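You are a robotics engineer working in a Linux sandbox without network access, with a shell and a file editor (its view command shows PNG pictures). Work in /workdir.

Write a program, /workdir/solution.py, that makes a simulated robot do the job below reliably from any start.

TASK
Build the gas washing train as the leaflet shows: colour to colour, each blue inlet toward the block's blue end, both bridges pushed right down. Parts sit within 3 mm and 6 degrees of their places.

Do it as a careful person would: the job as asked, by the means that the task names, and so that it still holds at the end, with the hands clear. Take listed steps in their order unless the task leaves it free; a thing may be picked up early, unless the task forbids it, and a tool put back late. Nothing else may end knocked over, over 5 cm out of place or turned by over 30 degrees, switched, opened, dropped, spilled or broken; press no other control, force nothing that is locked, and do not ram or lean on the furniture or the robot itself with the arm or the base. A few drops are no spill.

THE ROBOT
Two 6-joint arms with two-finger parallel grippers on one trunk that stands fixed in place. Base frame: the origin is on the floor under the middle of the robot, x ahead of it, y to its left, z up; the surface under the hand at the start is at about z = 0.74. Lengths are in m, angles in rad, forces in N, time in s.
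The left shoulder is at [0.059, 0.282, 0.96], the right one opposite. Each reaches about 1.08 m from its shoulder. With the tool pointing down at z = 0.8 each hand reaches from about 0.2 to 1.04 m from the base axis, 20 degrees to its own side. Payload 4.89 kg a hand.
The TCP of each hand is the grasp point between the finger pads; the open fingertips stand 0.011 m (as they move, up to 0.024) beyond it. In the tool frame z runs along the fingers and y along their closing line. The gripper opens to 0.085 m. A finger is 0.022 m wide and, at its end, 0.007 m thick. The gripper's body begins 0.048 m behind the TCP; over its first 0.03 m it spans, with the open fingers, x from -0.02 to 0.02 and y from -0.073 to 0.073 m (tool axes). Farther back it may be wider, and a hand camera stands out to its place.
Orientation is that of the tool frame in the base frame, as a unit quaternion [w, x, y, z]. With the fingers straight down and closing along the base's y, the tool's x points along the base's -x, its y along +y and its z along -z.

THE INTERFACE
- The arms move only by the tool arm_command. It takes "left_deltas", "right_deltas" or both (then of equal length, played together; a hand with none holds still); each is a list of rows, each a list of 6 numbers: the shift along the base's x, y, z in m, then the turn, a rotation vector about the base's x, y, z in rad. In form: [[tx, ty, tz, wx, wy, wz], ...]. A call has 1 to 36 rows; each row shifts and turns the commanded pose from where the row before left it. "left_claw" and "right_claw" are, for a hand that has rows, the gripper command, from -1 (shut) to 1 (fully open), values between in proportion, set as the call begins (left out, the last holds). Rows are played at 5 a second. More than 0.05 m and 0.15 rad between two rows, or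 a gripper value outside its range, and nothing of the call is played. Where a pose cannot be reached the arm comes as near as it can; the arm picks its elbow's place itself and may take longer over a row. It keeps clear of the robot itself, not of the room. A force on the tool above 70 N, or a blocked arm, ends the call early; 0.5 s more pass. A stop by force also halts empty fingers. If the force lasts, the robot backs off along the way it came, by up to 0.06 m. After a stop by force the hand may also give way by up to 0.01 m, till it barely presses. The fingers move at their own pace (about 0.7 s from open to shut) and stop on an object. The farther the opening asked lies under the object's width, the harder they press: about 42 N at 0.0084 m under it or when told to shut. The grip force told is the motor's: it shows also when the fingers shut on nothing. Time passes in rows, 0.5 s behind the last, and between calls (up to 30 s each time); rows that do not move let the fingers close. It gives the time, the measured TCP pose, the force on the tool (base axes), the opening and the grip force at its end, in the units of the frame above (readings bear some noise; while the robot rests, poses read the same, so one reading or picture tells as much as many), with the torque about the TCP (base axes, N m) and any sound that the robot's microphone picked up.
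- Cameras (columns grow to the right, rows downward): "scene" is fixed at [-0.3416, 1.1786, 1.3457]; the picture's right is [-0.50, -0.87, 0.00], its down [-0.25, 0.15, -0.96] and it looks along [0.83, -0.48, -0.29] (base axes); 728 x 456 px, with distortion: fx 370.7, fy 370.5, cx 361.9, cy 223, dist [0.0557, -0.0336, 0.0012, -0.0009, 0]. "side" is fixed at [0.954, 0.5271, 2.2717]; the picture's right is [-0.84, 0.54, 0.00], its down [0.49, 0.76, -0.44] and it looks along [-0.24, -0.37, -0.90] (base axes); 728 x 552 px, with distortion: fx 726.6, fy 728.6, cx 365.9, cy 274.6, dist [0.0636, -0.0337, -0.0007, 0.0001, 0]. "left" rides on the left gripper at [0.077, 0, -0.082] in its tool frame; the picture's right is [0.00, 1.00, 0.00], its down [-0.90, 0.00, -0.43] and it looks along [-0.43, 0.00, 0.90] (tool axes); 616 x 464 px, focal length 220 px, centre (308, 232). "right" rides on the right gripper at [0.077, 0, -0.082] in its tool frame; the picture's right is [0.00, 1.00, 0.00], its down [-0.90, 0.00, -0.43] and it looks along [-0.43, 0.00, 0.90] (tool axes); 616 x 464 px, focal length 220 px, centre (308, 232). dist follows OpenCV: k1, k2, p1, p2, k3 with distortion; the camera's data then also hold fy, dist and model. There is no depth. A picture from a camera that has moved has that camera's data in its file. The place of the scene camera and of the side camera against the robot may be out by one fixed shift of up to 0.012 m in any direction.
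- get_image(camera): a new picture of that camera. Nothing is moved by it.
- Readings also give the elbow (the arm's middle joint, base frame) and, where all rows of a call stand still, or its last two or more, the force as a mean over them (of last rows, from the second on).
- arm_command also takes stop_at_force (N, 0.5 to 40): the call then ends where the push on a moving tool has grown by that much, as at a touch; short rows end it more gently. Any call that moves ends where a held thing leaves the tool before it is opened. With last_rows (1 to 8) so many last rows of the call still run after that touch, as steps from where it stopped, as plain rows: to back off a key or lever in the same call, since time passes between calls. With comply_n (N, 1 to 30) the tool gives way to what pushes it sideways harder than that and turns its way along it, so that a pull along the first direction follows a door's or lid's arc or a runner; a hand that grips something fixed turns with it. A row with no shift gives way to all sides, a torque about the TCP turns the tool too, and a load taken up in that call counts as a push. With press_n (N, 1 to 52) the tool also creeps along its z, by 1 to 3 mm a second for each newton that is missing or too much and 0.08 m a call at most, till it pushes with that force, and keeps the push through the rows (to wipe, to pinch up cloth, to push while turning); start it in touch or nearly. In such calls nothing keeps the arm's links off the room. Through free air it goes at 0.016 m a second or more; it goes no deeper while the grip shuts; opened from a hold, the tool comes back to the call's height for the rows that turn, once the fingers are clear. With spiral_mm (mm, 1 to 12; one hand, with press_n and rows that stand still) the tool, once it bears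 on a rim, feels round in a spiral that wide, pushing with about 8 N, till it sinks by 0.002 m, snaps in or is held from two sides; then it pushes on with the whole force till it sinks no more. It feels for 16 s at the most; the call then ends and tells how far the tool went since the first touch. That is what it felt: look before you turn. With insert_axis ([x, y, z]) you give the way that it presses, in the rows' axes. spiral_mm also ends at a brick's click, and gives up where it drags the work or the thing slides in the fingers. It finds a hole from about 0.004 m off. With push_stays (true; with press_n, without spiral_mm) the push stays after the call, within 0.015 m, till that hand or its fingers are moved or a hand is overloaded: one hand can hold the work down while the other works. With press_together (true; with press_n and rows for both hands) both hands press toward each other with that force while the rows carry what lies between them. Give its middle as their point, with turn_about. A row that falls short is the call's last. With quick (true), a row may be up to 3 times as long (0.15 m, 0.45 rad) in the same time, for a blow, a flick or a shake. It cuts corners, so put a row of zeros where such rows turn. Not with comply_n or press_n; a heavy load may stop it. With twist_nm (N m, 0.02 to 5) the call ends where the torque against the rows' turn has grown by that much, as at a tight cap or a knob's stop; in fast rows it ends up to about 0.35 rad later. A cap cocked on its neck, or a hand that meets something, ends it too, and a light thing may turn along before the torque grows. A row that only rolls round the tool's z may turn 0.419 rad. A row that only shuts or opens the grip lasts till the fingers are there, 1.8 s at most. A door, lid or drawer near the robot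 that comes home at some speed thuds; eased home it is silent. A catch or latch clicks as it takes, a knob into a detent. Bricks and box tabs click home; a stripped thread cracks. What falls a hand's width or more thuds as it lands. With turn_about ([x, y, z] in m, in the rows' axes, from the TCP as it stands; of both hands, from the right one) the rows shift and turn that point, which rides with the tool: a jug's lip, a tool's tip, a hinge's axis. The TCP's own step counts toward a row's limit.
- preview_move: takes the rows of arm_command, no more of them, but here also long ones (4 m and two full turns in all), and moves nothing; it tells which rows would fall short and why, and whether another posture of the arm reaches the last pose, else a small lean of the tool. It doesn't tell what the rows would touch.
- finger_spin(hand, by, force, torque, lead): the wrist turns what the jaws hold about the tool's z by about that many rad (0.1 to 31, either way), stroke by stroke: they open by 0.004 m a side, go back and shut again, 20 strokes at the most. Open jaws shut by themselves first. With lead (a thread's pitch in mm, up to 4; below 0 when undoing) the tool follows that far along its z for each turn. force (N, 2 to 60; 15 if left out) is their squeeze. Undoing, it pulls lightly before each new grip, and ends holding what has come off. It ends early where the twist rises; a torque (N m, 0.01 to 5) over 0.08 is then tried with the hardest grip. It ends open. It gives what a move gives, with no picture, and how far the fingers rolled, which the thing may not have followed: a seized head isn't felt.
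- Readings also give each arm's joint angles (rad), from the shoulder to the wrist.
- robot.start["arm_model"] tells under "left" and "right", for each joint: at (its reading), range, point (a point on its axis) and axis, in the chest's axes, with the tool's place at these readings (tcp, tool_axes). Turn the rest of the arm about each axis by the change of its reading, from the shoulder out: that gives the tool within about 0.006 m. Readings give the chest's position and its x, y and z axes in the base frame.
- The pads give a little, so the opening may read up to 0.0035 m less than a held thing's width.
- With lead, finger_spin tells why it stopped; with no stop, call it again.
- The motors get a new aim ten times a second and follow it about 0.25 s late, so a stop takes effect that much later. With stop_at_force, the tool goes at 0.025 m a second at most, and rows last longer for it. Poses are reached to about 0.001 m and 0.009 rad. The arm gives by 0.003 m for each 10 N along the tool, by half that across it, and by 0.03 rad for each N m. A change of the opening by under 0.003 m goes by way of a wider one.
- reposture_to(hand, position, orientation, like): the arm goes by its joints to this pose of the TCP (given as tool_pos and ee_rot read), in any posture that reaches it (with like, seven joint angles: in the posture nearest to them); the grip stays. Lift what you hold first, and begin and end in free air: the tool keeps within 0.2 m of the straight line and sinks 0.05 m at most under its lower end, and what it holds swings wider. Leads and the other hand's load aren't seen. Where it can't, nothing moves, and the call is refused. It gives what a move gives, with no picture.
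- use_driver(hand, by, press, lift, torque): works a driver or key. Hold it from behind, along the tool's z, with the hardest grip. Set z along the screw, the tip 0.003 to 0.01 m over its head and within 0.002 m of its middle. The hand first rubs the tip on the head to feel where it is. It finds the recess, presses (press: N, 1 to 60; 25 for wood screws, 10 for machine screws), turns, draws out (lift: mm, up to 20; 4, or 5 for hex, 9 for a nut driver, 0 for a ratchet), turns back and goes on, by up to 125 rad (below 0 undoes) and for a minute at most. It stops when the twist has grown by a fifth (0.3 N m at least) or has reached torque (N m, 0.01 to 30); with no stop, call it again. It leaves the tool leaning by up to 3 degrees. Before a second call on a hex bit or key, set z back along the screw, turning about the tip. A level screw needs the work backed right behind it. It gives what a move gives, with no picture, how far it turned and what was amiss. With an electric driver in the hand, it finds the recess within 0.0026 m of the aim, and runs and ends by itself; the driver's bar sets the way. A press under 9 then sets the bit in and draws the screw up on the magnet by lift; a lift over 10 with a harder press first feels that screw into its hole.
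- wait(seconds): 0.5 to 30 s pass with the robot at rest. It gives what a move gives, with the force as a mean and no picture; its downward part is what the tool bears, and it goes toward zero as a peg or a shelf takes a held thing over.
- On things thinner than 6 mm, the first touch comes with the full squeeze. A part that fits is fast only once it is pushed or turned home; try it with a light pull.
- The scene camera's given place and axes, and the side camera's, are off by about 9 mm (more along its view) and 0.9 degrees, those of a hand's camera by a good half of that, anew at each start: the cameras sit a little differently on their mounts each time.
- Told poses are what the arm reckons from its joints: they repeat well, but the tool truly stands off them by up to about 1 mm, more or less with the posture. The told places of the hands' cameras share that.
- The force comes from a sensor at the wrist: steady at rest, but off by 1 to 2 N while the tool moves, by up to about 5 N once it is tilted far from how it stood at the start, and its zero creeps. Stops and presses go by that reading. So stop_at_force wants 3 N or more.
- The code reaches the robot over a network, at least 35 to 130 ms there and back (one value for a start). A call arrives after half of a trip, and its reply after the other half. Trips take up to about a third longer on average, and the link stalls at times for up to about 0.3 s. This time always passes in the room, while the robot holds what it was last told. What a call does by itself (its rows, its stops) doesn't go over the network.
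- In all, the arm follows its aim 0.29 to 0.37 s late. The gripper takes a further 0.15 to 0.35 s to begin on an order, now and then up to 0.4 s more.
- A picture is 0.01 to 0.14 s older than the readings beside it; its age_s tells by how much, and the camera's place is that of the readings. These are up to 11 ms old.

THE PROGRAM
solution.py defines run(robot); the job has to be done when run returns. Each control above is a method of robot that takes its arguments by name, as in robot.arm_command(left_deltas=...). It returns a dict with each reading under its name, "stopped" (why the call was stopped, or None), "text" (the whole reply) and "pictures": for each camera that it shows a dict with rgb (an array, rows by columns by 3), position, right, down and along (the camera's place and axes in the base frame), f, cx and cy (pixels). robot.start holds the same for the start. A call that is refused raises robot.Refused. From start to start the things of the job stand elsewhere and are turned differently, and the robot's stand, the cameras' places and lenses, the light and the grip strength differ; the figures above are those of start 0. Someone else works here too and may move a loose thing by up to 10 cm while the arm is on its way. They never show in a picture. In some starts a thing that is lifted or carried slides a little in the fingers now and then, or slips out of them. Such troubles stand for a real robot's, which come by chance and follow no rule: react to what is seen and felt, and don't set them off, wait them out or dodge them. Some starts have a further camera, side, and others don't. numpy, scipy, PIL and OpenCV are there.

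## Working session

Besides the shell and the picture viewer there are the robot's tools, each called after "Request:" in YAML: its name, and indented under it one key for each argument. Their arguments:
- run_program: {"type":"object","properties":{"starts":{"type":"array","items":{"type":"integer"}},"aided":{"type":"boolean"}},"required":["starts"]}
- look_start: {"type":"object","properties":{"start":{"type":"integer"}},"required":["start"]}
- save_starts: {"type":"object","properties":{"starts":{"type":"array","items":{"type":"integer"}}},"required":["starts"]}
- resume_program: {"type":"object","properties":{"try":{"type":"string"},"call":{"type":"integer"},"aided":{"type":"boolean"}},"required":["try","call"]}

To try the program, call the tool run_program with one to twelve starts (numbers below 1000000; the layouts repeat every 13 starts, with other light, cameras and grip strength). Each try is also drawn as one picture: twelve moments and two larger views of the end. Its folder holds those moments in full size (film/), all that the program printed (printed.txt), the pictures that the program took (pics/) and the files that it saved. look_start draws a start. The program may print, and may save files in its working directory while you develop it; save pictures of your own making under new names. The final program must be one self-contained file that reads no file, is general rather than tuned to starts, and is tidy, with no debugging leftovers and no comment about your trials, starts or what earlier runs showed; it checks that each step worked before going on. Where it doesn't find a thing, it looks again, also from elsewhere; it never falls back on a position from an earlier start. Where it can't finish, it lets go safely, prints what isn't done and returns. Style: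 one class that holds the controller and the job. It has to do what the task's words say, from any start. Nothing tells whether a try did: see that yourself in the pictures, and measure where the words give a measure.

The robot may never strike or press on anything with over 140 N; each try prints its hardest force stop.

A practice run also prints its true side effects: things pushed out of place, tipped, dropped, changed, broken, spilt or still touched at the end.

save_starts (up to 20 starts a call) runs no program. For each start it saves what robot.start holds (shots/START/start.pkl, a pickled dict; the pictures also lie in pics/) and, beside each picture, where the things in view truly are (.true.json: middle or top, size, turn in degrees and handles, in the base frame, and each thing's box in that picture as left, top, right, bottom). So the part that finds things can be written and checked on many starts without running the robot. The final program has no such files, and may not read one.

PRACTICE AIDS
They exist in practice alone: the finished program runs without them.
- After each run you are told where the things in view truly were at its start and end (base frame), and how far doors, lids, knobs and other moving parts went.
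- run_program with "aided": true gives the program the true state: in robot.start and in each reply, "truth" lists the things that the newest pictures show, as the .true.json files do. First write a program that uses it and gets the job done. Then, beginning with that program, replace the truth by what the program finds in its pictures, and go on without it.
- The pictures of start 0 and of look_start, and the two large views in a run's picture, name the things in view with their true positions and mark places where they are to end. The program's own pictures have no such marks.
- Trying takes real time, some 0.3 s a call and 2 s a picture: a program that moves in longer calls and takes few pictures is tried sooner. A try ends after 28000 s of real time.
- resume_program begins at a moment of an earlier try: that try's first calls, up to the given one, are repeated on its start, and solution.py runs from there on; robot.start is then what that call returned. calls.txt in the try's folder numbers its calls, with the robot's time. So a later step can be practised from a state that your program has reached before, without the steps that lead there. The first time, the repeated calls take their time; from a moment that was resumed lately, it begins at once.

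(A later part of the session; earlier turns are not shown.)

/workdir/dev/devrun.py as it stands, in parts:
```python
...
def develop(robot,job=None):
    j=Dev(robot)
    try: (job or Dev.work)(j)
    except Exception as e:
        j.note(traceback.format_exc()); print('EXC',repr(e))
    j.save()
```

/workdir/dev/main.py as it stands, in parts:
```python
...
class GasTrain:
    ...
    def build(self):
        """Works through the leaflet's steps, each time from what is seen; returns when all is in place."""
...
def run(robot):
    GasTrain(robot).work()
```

```bash
cd /workdir; sed -n 1,460p dev/main.py
```

```text
from scipy.spatial import ConvexHull
from space import *

HANDS = ("left", "right")


class GasTrain:
    """The controller and the job. A step that fails raises RuntimeError; the job then looks again and goes on."""

    def __init__(self, robot):
        self.robot, self.reading = robot, robot.start
        chest = np.array(robot.start["chest position"])
        self.arms = {hand: arm_of(robot.start["arm_model"][hand], chest) for hand in HANDS}
        self.trims = {hand: np.eye(4) for hand in HANDS}
        self.gains = {hand: [] for hand in HANDS}
        self.calibrated = set()
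        self.hand = "right"
        self.table = TABLE
        self.held = None
        self.views = [self.view_of(hand, robot.start["pictures"][hand]) for hand in HANDS]
        self.room_points = [point for hand in HANDS for point in
                            (self.shoulder(hand), self.tool(hand)[:3, 3], self.parked(hand)[:3, 3])]
        self.block, self.rack, self.leaflet = block_model(), rack_model(), leaflet_model()
        self.bottles = [bottle_model(colour) for colour in COLOURS]
        self.heads = [head_model(colour) for colour in COLOURS]
        self.bridges = [bridge_model(), bridge_model()]
        self.loose = self.bottles + self.heads + self.bridges
        for part in self.loose:
            part.handles, part.failed, part.adjusted, part.checked, part.lost = handles_of(part), [], 0, False, False
        self.barred = {hand: np.zeros((0, 6)) for hand in HANDS}
        self.table_points = []
        self.chance = np.random.default_rng(0)

    def note(self, *words):
        pass

    # Readings and pictures

    def tool(self, hand=None):
        hand = hand or self.hand
        w, x, y, z = self.reading[f"{hand}_ee_rot"]
        return frame(Rotation.from_quat([x, y, z, w]).as_matrix(), self.reading[f"{hand}_tool_pos"])

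    def shoulder(self, hand=None):
        arm = self.arms[hand or self.hand]
        return arm.base * arm.mirror

    def width(self, hand=None):
        return float(np.clip(self.reading[f"{hand or self.hand}_width"], 0, OPEN))

    def view_of(self, hand, picture):
        self.gains[hand].append(white_gains(picture["rgb"]))
        view = new_view(picture, self.trims[hand], np.median(self.gains[hand][:10], axis=0))
        fingers = placed(self.tool(hand)[None], finger_spheres(self.width(hand)))[0]
        mask_out(view, fingers, 1 * MM if hand in self.calibrated else 7 * MM)
        return view

    def picture(self):
        view = self.view_of(self.hand, self.robot.get_image(camera=self.hand)["pictures"][self.hand])
        view.tool = view.told @ invert(CAMERA_MOUNT)
        if self.held:
            self.held.part.pose = view.tool @ self.held.grip
        self.views = self.views[-15:] + [view]
        return view

    def known(self, *but):
        parts = [self.block, self.rack, self.leaflet] + self.loose
        return [part for part in parts if part.pose is not None and not any(part is other for other in but)]

    def holds(self, part):
        return self.held is not None and self.held.part is part

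    # Room to move

    def parked(self, hand):
        return frame(tool_down(0), self.shoulder(hand) + (0.3, 0, 0.2))

    def free(self, poses, hand=None):
        """Which tool poses the arm can take, clear of the robot itself and above the known part of the room."""
        hand = hand or self.hand
        arm, other = self.arms[hand], HANDS[hand == "left"]
        joints = joints_for(arm, poses)
        good = np.all((joints > arm.limits[:, 0] + 0.04) & (joints < arm.limits[:, 1] - 0.04), axis=1)
        good &= (joints[:, 2] > 0.25) & (np.abs(joints[:, 4] - np.pi / 2) < 1.3)
        good &= np.abs(joints[:, None] - self.barred[hand]).max(2).min(1, initial=1) > 0.1
        good &= (np.hypot(*(poses[:, :2, 3] - self.shoulder(hand)[:2]).T) > 0.2) | (poses[:, 2, 3] < arm.base[2] + 0.02)
        poses, skeleton = poses[good], arm_shape(arm, joints[good])[1]
        links, body, fingers = link_spheres(skeleton), placed(poses, GRIPPER_BODY), placed(poses, FINGER_SPAN)
        column = np.array([[np.r_[self.shoulder(hand) - Z * drop, 0.075] for drop in (0, 0.06, 0.12, 0.18)]])
        waiting = (self.tool(other) if hand == self.hand else self.parked(other))[None]
        neighbour = np.hstack([link_spheres(arm_shape(self.arms[other], joints_for(self.arms[other], waiting))[1]),
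                               placed(waiting, np.vstack([GRIPPER_BODY, FINGER_SPAN]))])
        own = np.min([gaps_between(np.hstack([body, fingers, links[:, 15:]]), links[:, :8]) - 0.04,
                      gaps_between(np.hstack([body, fingers]), column) - 0.04,
                      gaps_between(body[:, 5:], links[:, 8:16]) - 0.015,
                      gaps_between(np.hstack([body[:, 4:], fingers, links[:, 10:]]), neighbour[:, 10:]) - 0.03], axis=0)
        walls = ConvexHull(np.array(self.room_points + [part.pose[:3, 3] for part in self.known()])[:, :2]).equations
        beyond = (skeleton[:, [3, 5], :2] @ walls[:, :2].T + walls[:, 2]).max(2)
        good[good] = (own > 0) & np.all(beyond < (0.2, 0.1), axis=1)
        return good

    def gaps(self, poses, obstacles, width, hand=None):
        """The least gap between the arm, with its gripper, and the obstacles or the table at each pose."""
        arm = self.arms[hand or self.hand]
        links = link_spheres(arm_shape(arm, joints_for(arm, poses))[1])
        return clearance(np.hstack([placed(poses, gripper_spheres(width)), links[:, 8:]]), obstacles, self.table)

    def route(self, start, goal, width, load=None, hand=None):
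        """The lowest way from one tool pose to another that clears everything, or None."""
        hand = hand or self.hand
        arm = self.arms[hand]
        obstacles = obstacles_of(self.known(load.part if load else None))
        carried = np.vstack([FINGER_SPAN, GRIPPER_BODY] + (list(placed(load.grip[None], load.part.skin[::5])) if load else []))

        def raised(pose, height, inward):
            toward = unit((arm.base * arm.mirror - pose[:3, 3]) * (1, 1, 0))
            return shift(Z * max(height - pose[2, 3], 0) + toward * inward) @ pose

        low = min(start[2, 3], goal[2, 3])
        for rise, inward in itertools.product((0, 0.05, 0.1, 0.15, 0.21, 0.28, 0.36), (0, 0.05, 0.12, -0.08)):
            stops = [start, raised(start, low + rise, inward), raised(goal, low + rise, inward), goal]
            joints = joints_for(arm, np.array(stops if rise else [start, goal]))
            if not np.isfinite(joints).all():
                continue
            legs = [sweep(arm, a, b, 0.012) for a, b in zip(joints, joints[1:])]
            poses = np.vstack(legs)
            run = np.r_[0, np.cumsum(np.linalg.norm(step_between(poses[:-1], poses[1:]) * STEP_SCALE, axis=1))]
            bottoms = placed(poses, carried) @ (0, 0, 1, -1) - self.table
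            aside = np.min([np.hypot(*(poses - end)[:, :2, 3].T) for end in (start, goal)], axis=0)
            if np.any(bottoms.min(1) < np.minimum(aside - 0.04, CARRY_HEIGHT)) or not self.free(poses, hand)[run > 0.03].all():
                continue
            gaps = self.gaps(poses, obstacles, width, hand)
            if load:
                gaps = np.minimum(gaps, clearance(placed(poses @ load.grip, load.part.skin), obstacles, self.table))
            if rise:
                run = np.clip(run, run[len(legs[0]) * 2 // 3], run[-len(legs[2]) * 2 // 3]) + 0.3 * run
            wanted = np.minimum(gaps[0] + 0.08 * (run - run[0]), gaps[-1] + 0.08 * (run[-1] - run))
            wanted = np.minimum(wanted - 2 * MM, 0.02)
            if np.all(gaps >= wanted):
                legs = [sweep(arm, a, b, 0.036) for a, b in zip(joints, joints[1:]) if np.abs(a - b).max() > 1e-6]
                return np.vstack([start[None]] + legs)
        return None

    # Moves

    def follow(self, poses, width=None, **options):
        """Plays the steps between the poses; tells whether the move ran to its end."""
        rows = step_between(poses[:-1], poses[1:]).tolist() + [[0.0] * 6]
        if width is not None:
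            options[f"{self.hand}_claw"] = float(np.clip(2 * width / OPEN - 1, -1, 1))
        for first in range(0, len(rows), 36):
            self.reading = self.robot.arm_command(**{f"{self.hand}_deltas": rows[first:first + 36]}, **options)
            if self.reading["stopped"]:
                return False
        return True

    def travel(self, goal, width=None):
        poses = self.route(self.tool(), goal, max(self.width(), width or 0), self.held)
        if poses is None:
            raise RuntimeError("no free way for the arm")
        if not self.follow(poses, width):
            raise RuntimeError("the arm was stopped on its way")
        if np.linalg.norm(step_between(self.tool(), goal) * STEP_SCALE) > 0.008:
            self.barred[self.hand] = np.vstack([self.barred[self.hand], joints_for(self.arms[self.hand], goal)])
            raise RuntimeError("the arm did not arrive")

    def park(self):
        self.travel(self.parked(self.hand))

    def use(self, hand):
        """Makes this the working hand; the other one waits beside its shoulder."""
        if hand != self.hand:
            self.park()
            self.hand = hand
        if hand not in self.calibrated:
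            self.calibrate()

    # Looking

    def viewpoint(self, target, rotation, distance):
        camera = rotation @ CAMERA_MOUNT[:3, :3]
        return frame(camera, target - camera[:, 2] * distance) @ invert(CAMERA_MOUNT)

    def circle(self, target, pitches):
        """Pictures of a place from several sides, from above everything that may stand on the table."""
        views = []
        outward = target - self.shoulder()
        yaws = np.arctan2(outward[1], outward[0]) + np.linspace(-2.2, 2.2, len(pitches))
        joints = joints_for(self.arms[self.hand], self.tool())
        poses = []
        for yaw, pitch in zip(yaws, pitches):
            options = np.array([self.viewpoint(target, tool_down(yaw, pitch + extra), 0.3) for extra in (0, 0.15, -0.15, 0.3)])
            along = options[:, :3, :3] @ CAMERA_MOUNT[:3, 2]
            options[:, :3, 3] += along * ((self.table + SURVEY_HEIGHT - options[:, 2, 3]) / along[:, 2])[:, None]
            poses += list(options[self.free(options)][:1])
        rolls = joints_for(self.arms[self.hand], np.array(poses).reshape(-1, 4, 4))[:, 5]
        if len(poses) and abs(rolls[-1] - joints[5]) < abs(rolls[0] - joints[5]):
            poses.reverse()
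        for pose in poses:
            if self.route(self.tool(), pose, self.width() if self.held else OPEN, self.held) is None:
                continue
            self.travel(pose, None if self.held else OPEN)
            views.append(self.picture())
            if self.held:
                mask_out(views[-1], placed(self.held.part.pose[None], self.held.part.skin)[0], 5 * MM)
        return views

    def close_ups(self, part, count=2):
        """Pictures of a part from nearby, from different sides."""
        target, arm = apply(part.pose, part.anchor), self.arms[self.hand]
        options = itertools.product(np.radians(np.arange(0, 360, 20)), (-0.15, 0.1, 0.35), (0.19, 0.235, 0.29))
        poses = np.array([self.viewpoint(target, tool_down(yaw, pitch), distance) for yaw, pitch, distance in options])
        poses = poses[self.free(poses) & (poses[:, 2, 3] > self.table + 0.145)]
        poses = poses[self.gaps(poses, obstacles_of(self.known()), self.width()) > 0.025]
        eyes = (poses @ CAMERA_MOUNT)[:, :3, 3]
        spots = apply(part.pose, np.vstack([sign.points for sign in part.signs if sign.weight > 0]))
        spots[:, 2] += 3 * MM
        costs = np.array([3 * hidden(eye, spots, self.known(part)).mean() + 6 * np.linalg.norm(eye - target)
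                          for eye in eyes])
        sights = unit(eyes - target)
        costs += 2 * ramp(np.abs(sights @ part.pose[:3, 2]), 0.8, 1)
        costs += 1.5 * ramp(np.abs(sights @ part.pose[:3, 1]), 0.35, 0) * (part.kind == "bridge")
        views = []
        while len(views) < count and np.isfinite(costs).any():
            index = np.argmin(costs + 0.25 * np.abs(joints_for(arm, poses) - joints_for(arm, self.tool())).max(1))
            costs[index] = np.inf
            if self.route(self.tool(), poses[index], self.width()) is not None:
                self.travel(poses[index])
                views.append(self.picture())
                costs += 3 * ramp(sights @ sights[index], 0.7, 0.95)
        return views

    def find_standing(self, part, views, near, reach, slack=None):
        """Searches the views for the block, the rack or the leaflet; tells whether it is there."""
        trials = [moved(part, guess, slack) for guess in
                  standing_guesses(part, views, np.maximum(near - reach, (0.1, -np.inf, 0)), near + reach)]
        for trial in trials:
            trial.pose[2, 3] = self.table
            refine([trial], views, self.known(part), (7, 4, 2, 1.5))
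        best = max(trials, key=lambda trial: trial.support * (trial.samples > 100), default=None)
        self.note("standing", best)
        if best is None or best.samples <= 100 or best.support < part.needs:
            return False
        part.pose = upright(np.r_[best.pose[:2, 3], self.table], yaw_of(best.pose))
        return True

    def fitted(self, part, guess, views, reaches=(4, 2.5, 1.5, 1.5)):
        """The part's pose that suits the views best near a guess, with .support 0 if it cannot lie there."""
        others = self.known(part)
        trial = moved(part, guess, np.r_[ANY_POSE[:5], FREE * (part.kind != "bottle")])
        if tilt_of(guess) < 0.06 and (part.kind == "bottle" or any(near_pose(guess, seat) for seat in self.seats(part))):
            trial = moved(part, upright(guess[:3, 3], yaw_of(guess)), part.settled)
        refine([trial], views, others, reaches)
        if part.kind == "bridge" and tilt_of(trial.pose) > 0.9:
            flipped = moved(trial, trial.pose @ frame(turn(X * np.pi), 2 * part.anchor * Z))
            refine([flipped], views, others, reaches[1:])
            for option in (trial, flipped):
                bow = placed(option.pose[None], np.pad(part.solids[4].skin, ((0, 0), (0, 1))))
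                option.support -= 0.2 * ramp(clearance(bow, obstacles_of(others), self.table)[0], 2 * MM, 10 * MM)
            trial = max(trial, flipped, key=lambda option: option.support)
        sunk = clearance(placed(trial.pose[None], part.skin), [], self.table)[0] < -4 * MM
        if sunk or trial.samples < 20 or tilt_of(trial.pose) > 2.2:
            trial.support = 0.0
        return trial

    def find_loose(self, parts, views, near, reach):
        """Searches the views round a place for these parts; those that are not there lose their pose."""
        earlier = [part.pose for part in parts]
        for part in parts:
            part.pose = None
        volume = tone_volume(views, self.known(), np.r_[near[:2] - reach, self.table + 2 * MM],
                             np.r_[near[:2] + reach, self.table + 0.175])
        for part, before in zip(parts, earlier):
            guesses = [pose for pose in [before] + self.seats(part) if pose is not None]
            if part.kind == "bottle":
                guesses += upright_guesses(part, volume, self.table, 2)
            elif part.kind == "head":
                guesses += upright_guesses(part, volume, self.table + 0.1, 1)
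                guesses += upright_guesses(part, volume, self.table + (SOCKET_FLOOR + BOTTLE_TOP) * MM, 1)
            guesses += tumbled_guesses(part, volume, self.table, 12 if part.kind == "bridge" else 3)
            trials = [self.fitted(part, guess, views) for guess in guesses]
            trials = [trial for trial in trials if trial.support > part.needs and self.apart(trial, self.known())]
            if part.kind == "bridge" and all(bridge.pose is None for bridge in self.bridges):
                trials = [trial for trial in trials if any(self.apart(trial, [other]) for other in trials)] or trials
            best = max(trials, key=lambda trial: trial.support * min(trial.samples / 150, 1) ** 0.3, default=None)
            part.pose, part.checked, part.lost = best and best.pose, False, False
            self.note("found", best or part)

    def apart(self, part, others):
        """Whether none of the part's coloured pieces lies inside an opaque piece of another thing."""
        spots = apply(part.pose, [body.centre for body in part.solids if body.tone == part.tone] or [part.anchor])
        thin = [body for other in others for body in other.solids if body.clear or body.radius < 12 * MM]
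        return clearance(np.pad(spots, ((0, 0), (0, 1)))[None], obstacles_of(others, thin))[0] > 3 * MM

    def calibrate(self):
        """Finds how the camera really sits on the hand, from the block seen from several sides."""
        views = self.circle(self.block.pose[:3, 3] + Z * BLOCK_TOP * MM, (0.2, -0.15, 0.2, -0.15, 0.2))
        trial, trim = moved(self.block, self.block.pose, (FREE, FREE, FREE, 0, 0, FREE)), self.trims[self.hand]
        refine([trial], views, self.known(self.block), (12, 8, 5, 3, 2, 1.5), trim)
        if abs(trial.pose[2, 3] - self.table) < 3 * MM:
            trial.pose[2, 3], trial.slack[2] = self.table, 0
        refine([trial], views, self.known(self.block), (2, 1.5, 1.5), trim)
        self.note("calibrated", trial, step_between(np.eye(4), trim), len(views))
        if trial.support < 0.75 or len(views) < 3:
            trim[:] = np.eye(4)
            raise RuntimeError("the block is not where it was seen")
        self.block.pose, self.table = trial.pose, trial.pose[2, 3]
        self.calibrated.add(self.hand)

    def find_block(self):
        """Looks for the block with both hands, if need be turning them and moving them to other places."""
        rough = (FREE, FREE, 0.01, 0.02, 0.02, FREE)
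        for yaw in (None, 0.0, -1.2, 1.2, -2.4, 2.4):
            for hand in HANDS[::-1]:
                self.hand = hand
                pose = frame(tool_down(yaw or 0), np.r_[self.tool()[:2, 3], self.table + SURVEY_HEIGHT + 0.06])
                if yaw is not None and self.route(self.tool(), pose, OPEN) is not None:
                    self.travel(pose)
                view = self.picture()
                if self.find_standing(self.block, [view], view.told[:3, 3], 0.75, rough):
                    return
        raise RuntimeError("the block is not to be seen")

    def survey(self):
        """Finds everything afresh, from above the block and the rack and, if parts are missing, from elsewhere."""
        self.views, before = [], self.block.pose
        train = [part for part in self.loose if self.entered(part) and not self.holds(part)]
        if self.hand in self.calibrated:
            self.circle(self.block.pose[:3, 3], (0.1, 0, 0.1, 0))
        if not self.views or not self.find_standing(self.block, self.views, self.block.pose[:3, 3], 0.3):
            self.calibrated.clear()
            self.find_block()
            self.views = []
            hand = min(HANDS, key=lambda hand: np.linalg.norm(self.shoulder(hand) - self.block.pose[:3, 3]))
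            self.hand = HANDS[hand == "left"]
            self.use(hand)
        for part in train:
            part.pose = self.block.pose @ invert(before) @ part.pose
        middle = self.block.pose[:3, 3]
        if self.find_standing(self.rack, self.views, middle, 0.6):
            self.circle(self.rack.pose[:3, 3] + Z * 0.03, (0, 0, 0, 0))
            self.find_standing(self.rack, self.views, self.rack.pose[:3, 3], 0.15)
            middle = (middle + self.rack.pose[:3, 3]) / 2
        self.find_standing(self.leaflet, self.views, middle, 0.8)
        sought = [part for part in self.loose if not self.holds(part) and (part.lost or not self.entered(part))]
        last_seen = [part.pose for part in sought]
        self.find_loose(sought, self.views, middle, 0.55)
        places = [pose[:3, 3] for part, pose in zip(sought, last_seen) if part.pose is None and pose is not None]
        for place in places + list(middle + ring(4) * 0.2):
            missing = [part for part in self.loose if part.pose is None]
            if missing:
                views = self.circle(np.r_[place[:2], self.table], (0.1, 0, 0.1, 0))
                self.find_loose(missing, views or self.views, place, 0.35)
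        self.table_points += [part.pose[:3, 3] for part in self.known()]

    def align(self, views):
        """Measures the block anew in these views, and moves what stands in it along."""
        block = self.block
        trial = moved(block, block.pose, (0.5 * MM, 0.5 * MM, 0.1 * MM, 0, 0, 0.004))
        refine([trial], views, self.known(block), (3, 2, 1.5))
        self.note("   block", trial)
        if trial.samples > 50 and trial.support < 0.4:
            raise RuntimeError("the block has moved")
        change = trial.pose @ invert(block.pose)
        for part in [block] + [part for part in self.loose if self.entered(part) and not self.holds(part)]:
            part.pose = change @ part.pose

    def confirm(self, views, near, *but):
        """Makes sure that the things round a place are still where they were."""
        for part in self.known(self.leaflet, *but):
            if np.linalg.norm(part.pose[:3, 3] - near) < 0.2 and not self.entered(part):
                trial = moved(part, part.pose, (2 * MM,) * 3 + (0.02,) * 3)
                refine([trial], views, self.known(part), (3, 2, 1.5))
                if trial.samples > (14 if part.kind == "bottle" else 50) and trial.support < 0.25:
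                    self.note("moved", trial)
                    raise RuntimeError(f"the {part.name} has moved")

    def measure(self, part, views):
        """Finds a part at or near the place where it should be."""
        before = part.pose
        best = self.fitted(part, before, views, (7, 4, 2.5, 1.5, 1.5))
        self.note("measure", best)
        if best.support > part.needs + 0.1:
            part.pose = best.pose
        else:
            self.find_loose([part], views, apply(before, part.anchor), 0.14)
        if part.pose is None:
            part.pose, part.lost = before, True
            raise RuntimeError(f"the {part.name} is not where it was")
        part.checked = True

    def inspect(self, part):
        """Measures a part from close by, and checks its neighbours."""
        if part.pose is None:
            raise RuntimeError(f"the {part.name} is not to be seen")
        views = self.close_ups(part, 1 if part.kind == "bottle" and tilt_of(part.pose) < 0.05 else 2)
        if self.entered(part):
            self.align(views)
        self.measure(part, views)
        self.confirm(views, part.pose[:3, 3], part)

    # Where the parts belong

    def pairs(self):
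        """The neighbouring heads that are on their bottles."""
        return [pair for pair in zip(self.heads, self.heads[1:]) if all(map(self.entered, pair))]

    def seats(self, part):
        """The poses in which a part is in its place; a bridge has one for each pair of heads."""
        if part.kind == "bridge":
            return [span(first.pose[:3, 3], second.pose[:3, 3], BRIDGE_SEAT * MM) for first, second in self.pairs()]
        height = SOCKET_FLOOR + BOTTLE_TOP * (part.kind == "head")
        return [self.block.pose @ shift(np.array([(COLOURS.index(part.colour) - 1) * PITCH, 0, height]) * MM)]

    def seat(self, part):
        """The place that a part is in or, failing that, the first one that is vacant."""
        seats = self.seats(part)
        if part.kind == "bridge":
            other = self.bridges[part is self.bridges[0]]
            seats = [seat for seat in seats if not near_pose(other.pose, seat)]
        return min(seats, key=lambda seat: not near_pose(part.pose, seat), default=None)

    def entered(self, part):
        return hasattr(part, "entries") and part.pose is not None and near_pose(part.pose, self.seat(part))

    def hosts(self, part):
        """The loose parts that a part goes into or onto."""
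        if part.kind == "bridge":
            return min(self.pairs(), key=lambda pair: sum(np.sum((head.pose - part.pose)[:2, 3] ** 2) for head in pair))
        return [bottle for bottle in self.bottles if part.kind == "head" and bottle.colour == part.colour]

    def covered(self, part):
        return any(host is part for other in self.loose if self.entered(other) for host in self.hosts(other))

    def errors(self, part):
        """How far a part is off its place: sideways, in height, in tilt and in its turn."""
        offset = invert(self.seat(part)) @ part.pose
        period = {"bottle": 1e-6, "head": 2 * np.pi, "bridge": np.pi}[part.kind]
        return np.array([np.hypot(*offset[:2, 3]), abs(offset[2, 3]), tilt_of(offset),
                         abs((yaw_of(offset) + period / 2) % period - period / 2)])

    def in_place(self, part):
        """A part is set right once if it is off by more than its own close limits; then the job's tolerance holds."""
        if not part.checked or self.holds(part) or not self.entered(part):
            return False
        return self.covered(part) or np.all(self.errors(part) < (TOLERANCE if part.adjusted else part.limits))

    # Planning

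    def exits(self, part):
        """Ways, as lists of shifts, by which a part comes free of what it rests on or stands in."""
        obstacles, axis = obstacles_of(self.known(part)), part.pose[:3, 2]
        resting = piece_gaps(placed(part.pose[None], part.skin), obstacles)[:, 0]
        standing = tilt_of(part.pose) < 0.3
        held = standing and resting.min() < -2.5 * MM
        ways = [[axis * 0.15]] if held else [[Z * 0.15], [unit(axis + Z) * 0.15]]
        ways += [[Z * 0.006, Z * 0.006 + out * far, Z * 0.15 + out * far] for far in (0.025, 0.06)
                 for out in ([axis] * (not standing) + list(ring(8))) * (not held)]
        found = []
        for way in ways:
```

```bash
cd /workdir; sed -n 460,890p dev/main.py; cat dev/devrun.py dev/build.py
```

```text
        for way in ways:
            shifts = np.vstack([np.linspace(a, b, int(np.linalg.norm(b - a) / 0.005) + 2)[1:]
                                for a, b in zip([0 * Z] + way, way)])
            gaps = piece_gaps(placed(np.array([shift(step) @ part.pose for step in shifts]), part.skin), obstacles)
            allowed = np.where(held & (resting < -2.5 * MM), -1, np.minimum(resting - 1.5 * MM, 1.5 * MM))
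            clear = np.flatnonzero((gaps.min(0) > 0.012) & (shifts[:, 2] > 0.03))
            end = clear[0] + 1 if len(clear) else len(shifts)
            scraping = np.max(allowed[:, None] - gaps[:, :end], initial=0)
            found.append(Record(shifts=shifts[:end], cost=0.3 * len(way) + scraping / (2 * MM)))
        return sorted(found, key=lambda way: way.cost)[:4]

    def stroke_costs(self, hand, poses, width, opening, shifts, obstacles):
        """What it costs to reach these gripping poses with open fingers and to move from them with shut ones."""
        costs = np.where(lean_of(poses) < MOST_LEAN, lean_of(poses) ** 2, np.inf)
        gaps = np.ones(len(poses))
        stations = [(poses @ shift(-Z * back), opening) for back in (0, BACK_OFF, 0.02, 0.045)]
        stations += [(shift(step) @ poses, width) for step in [0 * Z] + list(shifts[::-max(len(shifts) // 4, 1)])]
        for station, gape in stations:
            live = np.flatnonzero(np.isfinite(costs) & (gaps > 1 * MM))
            costs[live[~self.free(station[live], hand)]] = np.inf
            live = live[np.isfinite(costs[live])]
            gaps[live] = np.minimum(gaps[live], self.gaps(station[live], obstacles, gape, hand))
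        return costs + tightness(gaps)

    def picks(self, part, hand, handles, exits):
        """The grips by which a hand can take a part where it is, the best first."""
        obstacles, picks = obstacles_of(self.known(part)), []
        for grip in handles:
            poses, best = part.pose @ grip.poses, {}
            for way, (spare, extra) in itertools.product(exits, ((0.016, 0), (0.008, 0.4))):
                open_ = np.array([index for index in range(len(poses))
                                  if index not in best or best[index].cost > grip.costs[index] + way.cost + extra + 1.2], int)
                costs = self.stroke_costs(hand, poses[open_], grip.width, grip.width + spare, way.shifts, obstacles)
                for index, cost in zip(open_, costs + grip.costs[open_] + way.cost + extra):
                    if cost < (best[index].cost if index in best else np.inf):
                        best[index] = Record(part=part, hand=hand, cost=cost, width=grip.width, exit=way.shifts,
                                             opening=grip.width + spare, grip=invert(grip.poses[index]),
                                             basis=grip.frames[index], fits=grip.fits[index])
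            picks += best.values()
        for pick in picks:
            pick.cost += sum(1.5 for tried in part.failed if np.abs(tried - pick.grip)[:3, :3].max() < 0.35)
        return sorted(picks, key=lambda pick: pick.cost)

    def pairings(self, picks, goals, goal_costs, entry):
        """Yields (pick, goal) for which the part can also be put down, the cheapest first."""
        if not picks or not len(goals):
            return
        part, hand = picks[0].part, picks[0].hand
        skip = [bottle.solids[1] for bottle in self.bottles if part.kind == "head" and bottle.colour == part.colour]
        obstacles = obstacles_of(self.known(part), skip)
        poses = (goals[None] @ invert(np.array([pick.grip for pick in picks]))[:, None]).reshape(-1, 4, 4)
        base = (np.array([pick.cost for pick in picks])[:, None] + goal_costs).ravel()
        widths = np.repeat([pick.width for pick in picks], len(goals))
        order = np.argsort(base + lean_of(poses) ** 2)
        order = order[lean_of(poses[order]) < MOST_LEAN]
        shifts = np.linspace(0, entry, 5)[1:, None] * Z
        for first in range(0, min(len(order), 6000), 500):
            batch = order[first:first + 500]
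            costs = base[batch]
            for width in np.unique(widths[batch]):
                same = widths[batch] == width
                costs[same] += self.stroke_costs(hand, poses[batch[same]], width, width + 0.01, shifts, obstacles)
            for index in np.argsort(costs)[:min(np.isfinite(costs).sum(), 25)]:
                pick, goal = divmod(batch[index], len(goals))
                yield Record(**{**vars(picks[pick]), "cost": costs[index], "goal": goals[goal], "entry": entry, "turn": None})

    def connected(self, plan):
        """Whether the arm has a free way from lifting the part to above its goal."""
        start = shift(plan.exit[-1]) @ plan.part.pose @ invert(plan.grip)
        goal = shift(Z * plan.entry) @ plan.goal @ invert(plan.grip)
        return self.route(start, goal, plan.width, plan, plan.hand) is not None

    def plan_fitting(self, part, picks):
        """A plan that takes the part to its place; a head may go in turned, to be set right afterwards."""
        yaws = np.arange(0, 2 * np.pi, np.pi if part.kind == "bridge" else np.pi / 12)
        goals = np.array([self.seat(part) @ upright((0, 0, 0), yaw) for yaw in yaws])
        costs = (part.kind == "head") * (yaws > 0) * (0.8 - 0.1 * np.cos(yaws))
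        plans = self.pairings([pick for pick in picks if pick.fits][:80], goals, costs, part.entries[0])
        plan = next((plan for plan in itertools.islice(plans, 40) if self.connected(plan)), None)
        if plan:
            plan.turn = yaw_of(invert(self.seat(part)) @ plan.goal)
        return plan

    def resting_places(self, part):
        """Poses on the table, among the things known to stand on it, in which a part can be left."""
        corners = np.array(self.table_points)[:, :2]
        sides = ConvexHull(corners).equations
        spots = np.array(list(itertools.product(*(np.arange(low, high, 0.035) for low, high in
                                                  zip(corners.min(0), corners.max(0))))))
        spots = spots[(spots @ sides[:, :2].T + sides[:, 2]).max(1) < -0.04]
        rests = [frame(rotation, -rotation @ part.anchor * (1, 1, 0) - Z * (part.skin[:, :3] @ rotation[2]).min())
                 for rotation in resting_turns(part)]
        poses = np.array([upright((x, y, self.table), yaw) @ rest for x, y in spots for rest in rests
                          for yaw in np.arange(12) * np.pi / 6]).reshape(-1, 4, 4)
        gaps = clearance(placed(poses, part.skin[::4]), obstacles_of(self.known(part)), far=0.07)
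        return poses[gaps > 0.025], 2 * ramp(gaps[gaps > 0.025], 0.07, 0.025)

    def plan_setting_down(self, part, picks, onward):
        """A plan that moves a part to a free spot; with onward, one from where it can be fitted."""
        poses, costs = self.resting_places(part)
        costs = costs + self.chance.uniform(0, 0.5, len(costs))
        chosen = np.argsort(costs)[:150]
        start, plans, seen = part.pose, [], []
        for plan in itertools.islice(self.pairings(picks[:40], poses[chosen], costs[chosen], 0.04), 120):
            if any(np.array_equal(plan.goal, goal) for goal in seen) or not (self.held or self.connected(plan)):
                continue
            seen.append(plan.goal)
            if not onward:
                return plan
            part.pose = plan.goal
            handles = part.handles[:2 if part.kind == "bridge" else 1]
            after = self.plan_fitting(part, self.picks(part, self.hand, handles, self.exits(part)[:1]))
            part.pose = start
            if after:
                plan.cost += after.cost
                plans.append(plan)
            if len(plans) > 4 or len(seen) > 30:
                break
        return min(plans, key=lambda plan: plan.cost, default=None)

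    def plan(self, part):
        """The next transfer that brings a part nearer to its place; it has a .turn if it ends there."""
        hands, exits = (self.hand, HANDS[self.hand == "left"]), self.exits(part)
        for hand in hands:
            for handles, bearable in ((part.handles[:1], 3.6), (part.handles, 4.5)):
                picks = self.picks(part, hand, handles, exits)
                direct = self.plan_fitting(part, picks)
                if direct and direct.cost < bearable:
                    return direct
            detour = self.plan_setting_down(part, picks, True)
            if direct and (not detour or direct.cost < detour.cost):
                return direct
            if detour:
                return detour
        blockers = [other for other in self.loose if other.pose is not None and not self.entered(other)
                    and np.linalg.norm(other.pose[:3, 3] - part.pose[:3, 3]) < 0.15]
        blockers.sort(key=lambda other: np.linalg.norm(other.pose[:3, 3] - part.pose[:3, 3]))
        for other, hand in itertools.product(blockers, hands):
            plan = self.plan_setting_down(other, self.picks(other, hand, other.handles, self.exits(other)), False)
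            if plan:
                return plan
        raise RuntimeError(f"the {part.name} cannot be gripped")

    # Handling

    def slide(self, step, stride, force):
        """Shifts the tool in rows of this length; tells whether it got there without meeting that force."""
        return self.follow(straight(np.eye(4), shift(step), stride), stop_at_force=force)

    def set_fingers(self, width):
        self.follow(self.tool()[None], width)

    def grip_holds(self):
        """Whether the fingers hold the part by the piece that was planned."""
        return -3.5 * MM < self.width() - self.held.width < 2.5 * MM

    def grasp(self, plan):
        part = plan.part
        self.travel(part.pose @ invert(plan.grip) @ shift(-Z * BACK_OFF), plan.opening)
        view = self.picture()
        trial = moved(part, part.pose, (0.5 * MM, 0.5 * MM, 0.3 * MM, 0.002, 0.002, 0.002))
        refine([trial], [view], self.known(part), (3, 2, 1.5))
        self.note("hover", trial, step_between(part.pose, trial.pose) * 1000)
        if trial.support < 0.3 and trial.samples > 10:
            raise RuntimeError(f"the {part.name} has moved")
        self.confirm([view], part.pose[:3, 3], part)
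        part.pose = trial.pose
        grip = part.pose @ invert(plan.grip)
        above = grip @ shift(-Z * (BACK_OFF - 0.01))
        part.failed.append(plan.grip)
        if not self.follow(np.vstack([straight(view.tool, above, 0.005), straight(above, grip, 0.005)[1:]]),
                           stop_at_force=6):
            raise RuntimeError(f"the fingers met something at the {part.name}")
        self.held, plan.lifted, part.checked = plan, False, False
        self.set_fingers(0)
        if not self.grip_holds():
            raise RuntimeError(f"the fingers missed the {part.name}")

    def lift(self):
        plan, start = self.held, self.tool()
        if not self.follow(np.array([shift(step) for step in [0 * Z] + list(plan.exit)]), stop_at_force=12):
            self.slide((start - self.tool())[:3, 3], 2 * MM, 5)
            raise RuntimeError(f"the {plan.part.name} did not come free")
        plan.exit, plan.lifted = [0 * Z], True
        self.gauge()

    def gauge(self):
        """Measures in one picture how the part sits in the fingers; a bottle's band shows only how far it has slid."""
        plan, view = self.held, self.picture()
        part, others = plan.part, self.known(plan.part)
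        visible = np.eye(6)[2] if part.kind == "bottle" else np.ones(6)
        firm = moved(part, part.pose, visible * (0.3 * MM, 0.3 * MM, 0.2 * MM, 0.004, 0.004, 0.02))
        firm.basis = plan.basis
        firm.solids = [Record(**{**vars(body), "tone": "any"}) if body.tone == "white" else body for body in part.solids]
        trials = []
        refine([firm], [view], others, (3, 2, 1.5))
        for pivot, slide in itertools.product((0, -0.15, 0.15), (0, -4 * MM, 4 * MM)):
            guess = part.pose @ plan.basis @ twist(visible * (0, 0, slide, 0, pivot, 0)) @ invert(plan.basis)
            trials.append(moved(firm, guess, visible * (3 * MM, 0.3 * MM, 3 * MM, 0.02, 0.1, 0.1)))
            refine(trials[-1:], [view], others, (8, 5, 3, 2, 1.5))
            if max(firm.support, trials[-1].support) > 0.75:
                break
        slipped = max(trials, key=lambda trial: trial.support)
        best = slipped if slipped.support > firm.support + 0.08 else firm
        self.note("gauge", best, "%.2f %.2f" % (firm.support, slipped.support), step_between(part.pose, slipped.pose) * 1000)
        if not self.grip_holds() or best.support < 0.35 and (plan.fits or best.samples > 60):
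            raise RuntimeError(f"the {part.name} has slipped")
        if best.support >= 0.35:
            part.pose, plan.grip = best.pose, invert(view.tool) @ best.pose
        return view

    def goal_of(self, plan):
        """Where the held part meets its hosts, with the turn that the plan gives it."""
        part, hosts = plan.part, self.hosts(plan.part)
        seat = min(self.seats(part), key=lambda seat: np.linalg.norm(seat[:3, 3] - plan.goal[:3, 3]))
        if part.kind == "head":
            seat[:2, 3] = hosts[0].pose[:2, 3]
        elif part.kind == "bridge" and not self.entered(part):
            tips = [apply(head.pose, np.array([side * NIPPLE_X, 0, NIPPLE_TOP]) * MM) for head, side in zip(hosts, (1, -1))]
            seat = span(*tips, (BRIDGE_SEAT - NIPPLE_TOP) * MM)
        return seat @ upright((0, 0, 0), plan.turn)

    def line_up(self, plan, height, aside=0 * Z):
        """Brings the held part to stand straight above its place; returns how high it is."""
        part = plan.part
        for _ in range(4):
            view = self.gauge()
            self.align([view])
            for host in self.hosts(part):
                trial = moved(host, host.pose, np.multiply((0.2 * MM, 0.2 * MM, 0, 0, 0, 0.005), 1 if host.checked else 4))
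                refine([trial], [view], self.known(host), (2, 1.5) if host.checked else (4, 2, 1.5))
                self.note("   host", trial, step_between(host.pose, trial.pose) * 1000)
                host.pose = trial.pose
            error = step_between(part.pose, shift(Z * height + aside) @ self.goal_of(plan))
            self.note("   error", error * 1000)
            error[np.abs(error) < (0.25 * MM, 0.25 * MM, 1 * MM, 0.01, 0.01, 9 if part.kind == "bottle" else 0.012)] = 0
            part.pose = frame(turn(error[3:]) @ part.pose[:3, :3], part.pose[:3, 3] + error[:3])
            if error.any() and not self.follow(straight(view.tool, part.pose @ invert(plan.grip), 0.004), stop_at_force=6):
                raise RuntimeError(f"the {part.name} met something above its place")
            if np.linalg.norm(error[:2]) < part.play and abs(error[2]) < 2 * MM and np.linalg.norm(error[3:]) < 0.03:
                break
        return part.pose[2, 3] - self.goal_of(plan)[2, 3]

    def press_home(self, plan, height):
        """Lowers the held part and, where it needs that, pushes it down; tells whether it has gone in."""
        part, bottom = plan.part, self.tool()[2, 3] - height
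        self.slide(-Z * (height + 3 * MM), 1.2 * MM, 5)
        left = self.tool()[2, 3] - bottom
        if part.pushed[0] < left < part.pushed[1]:
            self.slide(-Z * (left + 9 * MM), 1 * MM, 15)
        self.gauge()
        self.note("   left", left * 1000, (self.tool()[2, 3] - bottom) * 1000, (part.pose - self.goal_of(plan))[2, 3] * 1000)
        return (part.pose - self.goal_of(plan))[2, 3] < part.home and tilt_of(part.pose) < 0.12

    def release(self):
        """Opens the fingers a little and draws them back."""
        if self.held:
            self.set_fingers(max(self.held.width, self.width()) + 0.01)
            self.held = None
        self.slide(-self.tool()[:3, 2] * BACK_OFF, 0.005, 8)

    def fit(self, plan):
        """Carries the held part to its place and puts it in; where it meets a rim, tries again a little aside."""
        part = plan.part
        self.travel(shift(Z * plan.entry) @ plan.goal @ invert(plan.grip))
        for height, lower in zip(part.entries, part.entries[1:]):
            if not self.slide(Z * (lower - self.line_up(plan, height)), 0.004, 5):
                raise RuntimeError(f"the {part.name} met something above its place")
        swing = unit(np.cross(Z, self.tool()[:3, 1])) * 2.2 * part.play
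        for along, across in ((0, 0), (1, 0), (-1, 0), (0, 1), (0, -1), (2, 0), (-2, 0)):
            height = self.line_up(plan, part.entries[-1], along * swing + across * np.cross(Z, swing))
            top = self.tool()[2, 3]
            if self.press_home(plan, height):
                return
            for host in self.hosts(part):
                host.checked = False
            self.slide(Z * (top - self.tool()[2, 3]), 0.004, 25)
        raise RuntimeError(f"the {part.name} does not go in")

    def set_down(self, plan):
        """Carries the held part to a free spot and lowers it until it rests on the table."""
        self.travel(shift(Z * plan.entry) @ plan.goal @ invert(plan.grip))
        self.confirm([self.picture()], plan.goal[:3, 3], plan.part)
        if self.slide(-Z * (plan.entry - 0.012), 3 * MM, 4):
            self.slide(-Z * 0.04, 1.2 * MM, 3)

    def deliver(self):
        """Puts the held part in its place if it is due and the grip allows it, and else on a free spot."""
        pick, part = self.held, self.held.part
        plan = (pick.due and self.plan_fitting(part, [pick]) or pick.onward and self.plan_setting_down(part, [pick], True)
                or self.plan_setting_down(part, [pick], False))
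        if not plan:
            raise RuntimeError(f"there is no room to put the {part.name} down")
        self.note("DELIVER", plan.turn, plan.goal[:3, 3] * 1000, "lean", lean_of(plan.goal @ invert(plan.grip)))
        self.held, plan.tries = plan, pick.tries + 1
        if plan.turn is None:
            self.set_down(plan)
        else:
            self.fit(plan)
        part.pose = plan.goal if plan.turn is None else self.goal_of(plan)
        part.failed, part.adjusted = [], 0
        self.release()

    def adjust(self, part):
        """Grips a part that is in its place from above, and turns and pushes it right."""
        arm, obstacles = self.arms[self.hand], obstacles_of(self.known(part))
        lift, seat = shift(Z * 1.5 * MM * (part.kind != "bridge")), self.seat(part)
        own_turn = yaw_of(invert(seat) @ part.pose)
        own_turn = {"bottle": own_turn, "head": 0, "bridge": np.pi * round(own_turn / np.pi)}[part.kind]
        height = max((part.pose - seat)[2, 3], 0)
        goal, plans = seat @ upright(Z * height, own_turn), []
        for pick in self.picks(part, self.hand, part.handles[:1], [Record(shifts=[lift[:3, 3]], cost=0)])[:40]:
            joints = joints_for(arm, lift @ np.array([part.pose, goal]) @ invert(pick.grip))
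            if pick.grip[2, 2] < -0.99 and np.isfinite(joints).all():
                poses = sweep(arm, *joints, 0.02)
                if self.free(poses).all() and self.gaps(poses, obstacles, pick.width + 0.01).min() > 1 * MM:
                    plans.append(Record(**vars(pick), goal=goal, turn=own_turn, total=pick.cost + 0.02 * len(poses)))
        part.adjusted += 1
        if not plans:
            raise RuntimeError(f"the {part.name} cannot be set right")
        plan = min(plans, key=lambda plan: plan.total)
        self.note("ADJUST", part)
        self.grasp(plan)
        self.slide(lift[:3, 3], 1 * MM, 25)
        self.follow(sweep(arm, *joints_for(arm, lift @ np.array([part.pose, goal]) @ invert(plan.grip)), 0.025))
        if self.press_home(plan, self.line_up(plan, height + lift[2, 3])):
            part.pose = self.goal_of(plan)
        self.release()

    def fetch(self, part):
        """Picks up the part, or else a thing that is in its way."""
        plan = self.plan(part)
        self.note("PLAN", plan.part, plan.hand, plan.turn, plan.cost, "lean", lean_of(plan.part.pose @ invert(plan.grip)),
                  lean_of(plan.goal @ invert(plan.grip)))
        if plan.hand != self.hand or plan.part is not part:
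            self.use(plan.hand)
            self.inspect(plan.part)
        plan.due, plan.onward, plan.tries = plan.turn is not None, plan.part is part, 0
        self.grasp(plan)
        self.lift()

    def retreat(self):
        """Gets clear after a step has failed; a part that has been lifted stays in the fingers if it can."""
        plan = self.held
        if plan and plan.lifted:
            self.set_fingers(0)
        if plan and plan.lifted and self.width() > 1.5 * MM:
            self.slide(Z * np.clip(self.table + 0.26 - self.tool()[2, 3], 1 * MM, 0.15), 0.005, 25)
            plan.due &= self.grip_holds() and plan.tries < 2
        elif plan or self.tool()[2, 3] < self.table + 0.2:
            self.release()

    def review(self):
        """Looks the whole train over; a part that is not as it was left has to be checked again."""
        views = self.close_ups(self.heads[1], 3)
        self.align(views)
        for part in self.loose:
            trial = moved(part, part.pose, (0.3 * MM,) * 3 + (0.003,) * 3)
            refine([trial], views, self.known(part), (2, 1.5))
            part.checked = trial.support > 0.5 and np.linalg.norm((trial.pose - part.pose)[:3, 3]) < 1.5 * MM
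            self.note("RESULT", trial, part.checked, self.errors(part) * 1000)

    def unfinished(self):
        return [part for part in self.loose if not self.in_place(part)]

    def advance(self):
        """Takes the next step with the first part, in the leaflet's order, that is not in its place."""
        part = self.unfinished()[0]
        if not part.checked:
            self.inspect(part)
        elif self.entered(part) and part.adjusted < 3:
            self.adjust(part)
        else:
            self.fetch(part)

    def build(self):
        """Works through the leaflet's steps, each time from what is seen; returns when all is in place."""
        astray, reviewed, setbacks = True, False, 0
        for _ in range(160):
            try:
                if astray:
                    self.retreat()
                    self.survey()
                    astray = False
                elif self.held:
                    self.deliver()
                    reviewed = False
                elif self.unfinished():
                    self.advance()
                elif reviewed:
                    break
                else:
                    self.review()
                    reviewed = True
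            except (RuntimeError, ValueError, self.robot.Refused) as setback:
                print(f"Looking again: {setback}.")
                self.note("SETBACK", setback)
                astray, reviewed, setbacks = True, False, setbacks + 1
                if setbacks > PATIENCE:
                    break

    def let_go(self):
        """Leaves a part that is still held on a free spot or, failing that, on whatever lies under it."""
        try:
            if self.held and self.held.lifted and self.width() > 1.5 * MM:
                self.held.due = self.held.onward = False
                self.deliver()
        except (RuntimeError, self.robot.Refused):
            if self.held:
                self.slide(-Z * (self.tool()[2, 3] - self.table), 3 * MM, 3)
        if self.held or self.tool()[2, 3] < self.table + 0.2:
            self.release()

    def work(self):
        """Does the job, leaves the hands clear and tells what is not done."""
        self.build()
        try:
            self.let_go()
            self.park()
        except (RuntimeError, self.robot.Refused) as setback:
            print(f"The arm stays where it is: {setback}.")
        names = [part.name for part in self.unfinished()]
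        print(f"Not done: {', '.join(names)} not in place." if names else "The gas washing train is built.")


def run(robot):
    GasTrain(robot).work()
# development wrapper: logging around the real class
import sys,pickle,time,traceback
import numpy as np
from main import *
import main
main.PATIENCE=4
np.set_printoptions(precision=1,suppress=True,linewidth=200)
def fmt(w):
    if isinstance(w,Record) and hasattr(w,'solids'):
        if w.pose is None: return f'<{w.name} none>'
        R=w.pose[:3,:3]
        return '<%s %s yaw %.1f tilt %.1f sup %.2f/%d>'%(w.name,np.round(w.pose[:3,3]*1000,1),np.degrees(yaw_of(w.pose)),np.degrees(np.arccos(np.clip(R[2,2],-1,1))),w.support,w.samples)
    if isinstance(w,(float,np.floating)): return '%.4g'%w
    return str(w)
class Dev(GasTrain):
    def __init__(s,robot):
        s.log=[]; s.t0=time.time(); s.calls=0; s.out=sys.stdout if type(robot).__name__=='Mock' else open('notes.txt','w')
        super().__init__(robot)
    def note(s,*w):
        if w[0]=='SETBACK' and not isinstance(w[1],RuntimeError): print(traceback.format_exc(),file=s.out)
        print('[%d p%d t%.0f]'%(s.calls,len(s.log)-1,s.reading['time_s']),*map(fmt,w),flush=True,file=s.out)
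    def view_of(s,hand,picture):
        v=super().view_of(hand,picture); v.index=len(s.log)
        s.log.append(dict(hand=hand,picture=picture,reading={k:v for k,v in s.reading.items() if k not in('pictures','arm_model')},calibrated=hand in s.calibrated,
            held=s.held and dict(vars(s.held),part=[p is s.held.part for p in s.everything()].index(True)),
            poses=[None if p.pose is None else p.pose.copy() for p in s.everything()]))
        return v
    def everything(s): return [s.block,s.rack,s.leaflet]+s.loose if hasattr(s,'loose') else []
    def picture(s):
        s.calls+=1; return super().picture()
    def follow(s,poses,width=None,**o):
        s.calls+=(len(poses)+35)//36
        ok=super().follow(poses,width,**o); r=s.reading; h=s.hand
        extra=[l[:90] for l in r['text'].split('\n') if not l.startswith(('left_','right_','chest','time','stopped')) and 'joints allow' not in l]
        if not ok or extra or width==0: s.note('  move',len(poses),o.get('stop_at_force'),r[h+'_tool_pos'],'F',r[h+'_ft_force'],'w',r[h+'_width'],(r['stopped'] or '').replace('(right hand): the force on the tool changed by as much as was asked','F').split('; the commanded')[0],extra or '')
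        return ok
    def save(s):
        pickle.dump(dict(log=s.log,trims=s.trims,table=s.table,start={k:v for k,v in s.robot.start.items() if k!='truth'},poses=[p.pose for p in s.everything()]),open('log.pkl','wb'))
        print('real time %.0f s, cpu %.0f s'%(time.time()-s.t0,time.process_time()))
def develop(robot,job=None):
    j=Dev(robot)
    try: (job or Dev.work)(j)
    except Exception as e:
        j.note(traceback.format_exc()); print('EXC',repr(e))
    j.save()
"""dev/build.py [dev]: writes solution.py, either the single-file program or a frozen copy with logging."""
import ast,re,sys
names=['core','kin','parts','search','space','main']
src={n:open(f'/workdir/dev/{n}.py').read() for n in names}
head='''"""Builds the gas washing train: bottles into the block, heads onto the bottles, bridges onto the heads.

Every thing is a small model of convex pieces. Its pose is found by fitting the model's outline to pictures of
the hand cameras; grips and ways are chosen against the same models, and each step is measured afterwards.
"""
import functools
import itertools
from types import SimpleNamespace as Record

import cv2
import numpy as np
from scipy import ndimage
from scipy.spatial import ConvexHull
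from scipy.spatial.transform import Rotation
'''
titles={'core':'Poses, shapes and edge fitting','kin':'Arm kinematics','parts':'Models of the things','search':'Searching pictures','space':'Gripper shape, clearance and grips','main':'The robot and the job'}
body=''
for n in names:
    t=re.sub(r'^(import|from) .*\n','',src[n],flags=re.M).strip('\n')
    body+=f'\n\n# {titles[n]}\n\n'+('\n' if t.startswith(('def ','class ')) else '')+t+'\n'
text=head+body
if 'dev' in sys.argv:
    d=re.sub(r'^(from main import \*|import main)\n','',open('/workdir/dev/devrun.py').read(),flags=re.M).replace('main.PATIENCE','PATIENCE')
    text+='\n'+d+'\ndef run(robot): develop(robot)\n'
else:
    lines=text.split('\n'); drop=set()
    for node in ast.walk(ast.parse(text)):
        if isinstance(node,ast.Expr) and isinstance(node.value,ast.Call) and getattr(node.value.func,'attr','')=='note': drop|=set(range(node.lineno-1,node.end_lineno))
        if isinstance(node,ast.FunctionDef) and node.name=='note': drop|=set(range(node.lineno-1,node.end_lineno+1))
    text='\n'.join(l for i,l in enumerate(lines) if i not in drop)
compile(text,'solution.py','exec')
open('/workdir/solution.py','w').write(text); print(len(text.split('\n')),'lines; longest',max(map(len,text.split('\n'))))
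```

```bash
cd /workdir; ls runs | tail -8; ls runs/012*start0* 2>/dev/null | head -20; ls runs/012* | head; cat dev/n.sh; cat dev/ed.py; cat dev/fin.py | head -40
```

```text
011_start0
011_start12
011_start2
011_start7
012_start0
012_start1
012_start2
012_start3
calls.txt
film
film.png
log.pkl
notes.txt
pics
printed.txt
solution.py
runs/012_start0:
calls.txt
film
film.png
log.pkl
notes.txt
pics
printed.txt
solution.py

#!/bin/bash
# n.sh run from to [extra exclusions]
grep -v "   host\|   block\|  move${4:+\\|$4}" /workdir/runs/$1/notes.txt | awk -v a=$2 -v b=$3 '{n=substr($1,2)+0} n>=a&&n<=b' | sed 's/  */ /g; s/ tilt / t/; s/ yaw / y/; s/ sup / s/' | cut -c1-150
import re
def sub(path,old,new):
    path='/workdir/dev/'+path+'.py'; s=open(path).read(); assert s.count(old)==1,(old,s.count(old)); open(path,'w').write(s.replace(old,new))
def method(name,new,path='/workdir/dev/main.py'):
    s=open(path).read(); m=re.search(r'^    def %s\(.*?(?=^    def |^    # |^\n\ndef )'%name,s,flags=re.M|re.S); assert m,name
    open(path,'w').write(s[:m.start()]+(new.strip('\n')+'\n\n' if new else '')+s[m.end():])
# fin.py RUN...: true final errors of the parts against the block (from the last truth in the log)
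import sys,pickle,numpy as np
def report(T,tag):
    b=[t for t in T if 'block' in t['name']]
    if not b: print(tag,'no block'); return
    b=b[0]; a=np.radians(b['yaw']); R=np.array([[np.cos(a),np.sin(a)],[-np.sin(a),np.cos(a)]])
    out=[]
    for t in T:
        n=t['name']
        if not n.endswith(('gas bottle','head','bridge')): continue
        d=R@(np.array(t['centre'][:2])-b['centre'][:2])*1000
        out.append('%s%s(%.1f %.1f z%.0f y%d t%d)'%(n[0] if 'bridge' not in n else '',{'e':'B','d':'H'}[n[-1]] if 'bridge' not in n else 'BR',d[0],d[1],t['centre'][2]*1000,(t['yaw']-b['yaw']+180)%360-180,t.get('tilt',0)))
    print(tag,' '.join(sorted(out)))
for run in sys.argv[1:]:
    D=pickle.load(open(f'/workdir/runs/{run}/log.pkl','rb'))
    seen={}
    for e in D['log'][-8:]:
        T=e['reading'].get('truth',[])
        for n in {t['name'] for t in T}:
            C=[t for t in T if t['name']==n]
            if len(C)>=len(seen.get(n,[])): seen[n]=C
    report([t for C in seen.values() for t in C],run)
```

```bash
cd /workdir; python3 - <<'E'
import pickle
for s in range(13):
    try:
        d=pickle.load(open(f'shots/{s}/start.pkl','rb')); print(s,d['right_tool_pos'])
    except Exception as e: print(s,e)
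E
python3 - <<'E'
s=open('/workdir/dev/build.py').read()
s=s.replace("""    text+='\\n'+d+'\\ndef run(robot): develop(robot)\\n'""","""    text+='\\n'+d+'\\ndef run(robot): develop(robot)\\n'+''.join(open(a).read() for a in sys.argv[2:])""")
open('/workdir/dev/build.py','w').write(s)
E
grep -n "sys.argv" dev/build.py; cat runs/012_start0/printed.txt | tail; grep -n -i "crash\|thud\|sound\|heard" runs/012_start*/notes.txt | cut -c1-260
```

```text
0 [0.5283, -0.1875, 1.0481]
1 [0.6569, -0.2614, 1.057]
2 [0.4917, -0.2688, 1.0934]
3 [0.5312, -0.1813, 1.0889]
4 [0.5876, -0.2827, 1.0186]
5 [0.4646, -0.6457, 1.0715]
6 [0.3673, -0.5228, 1.0779]
7 [0.4016, -0.4634, 1.0228]
8 [0.6784, -0.3026, 1.0566]
9 [0.5305, -0.1812, 1.0985]
10 [0.4495, -0.4875, 1.0277]
11 [0.2076, -0.9152, 1.0399]
12 [0.3572, -0.4919, 1.0461]
26:if 'dev' in sys.argv:
28:    text+='\n'+d+'\ndef run(robot): develop(robot)\n'+''.join(open(a).read() for a in sys.argv[2:])
Looking again: the yellow bottle has moved.
Looking again: the yellow bottle has moved.
Looking again: the yellow bottle has moved.
Looking again: the arm was stopped on its way.
Looking again: the yellow bottle is not where it was.
Not done: yellow bottle, green bottle, red head, yellow head, green head, bridge, bridge not in place.
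real time 639 s, cpu 113 s
runs/012_start0/notes.txt:89:[166 p78 t412]   move 1 None [0.5559, -0.1445, 0.8961] F [0.4, -1.2, -0.2] w 0  ['heard: crash']
```

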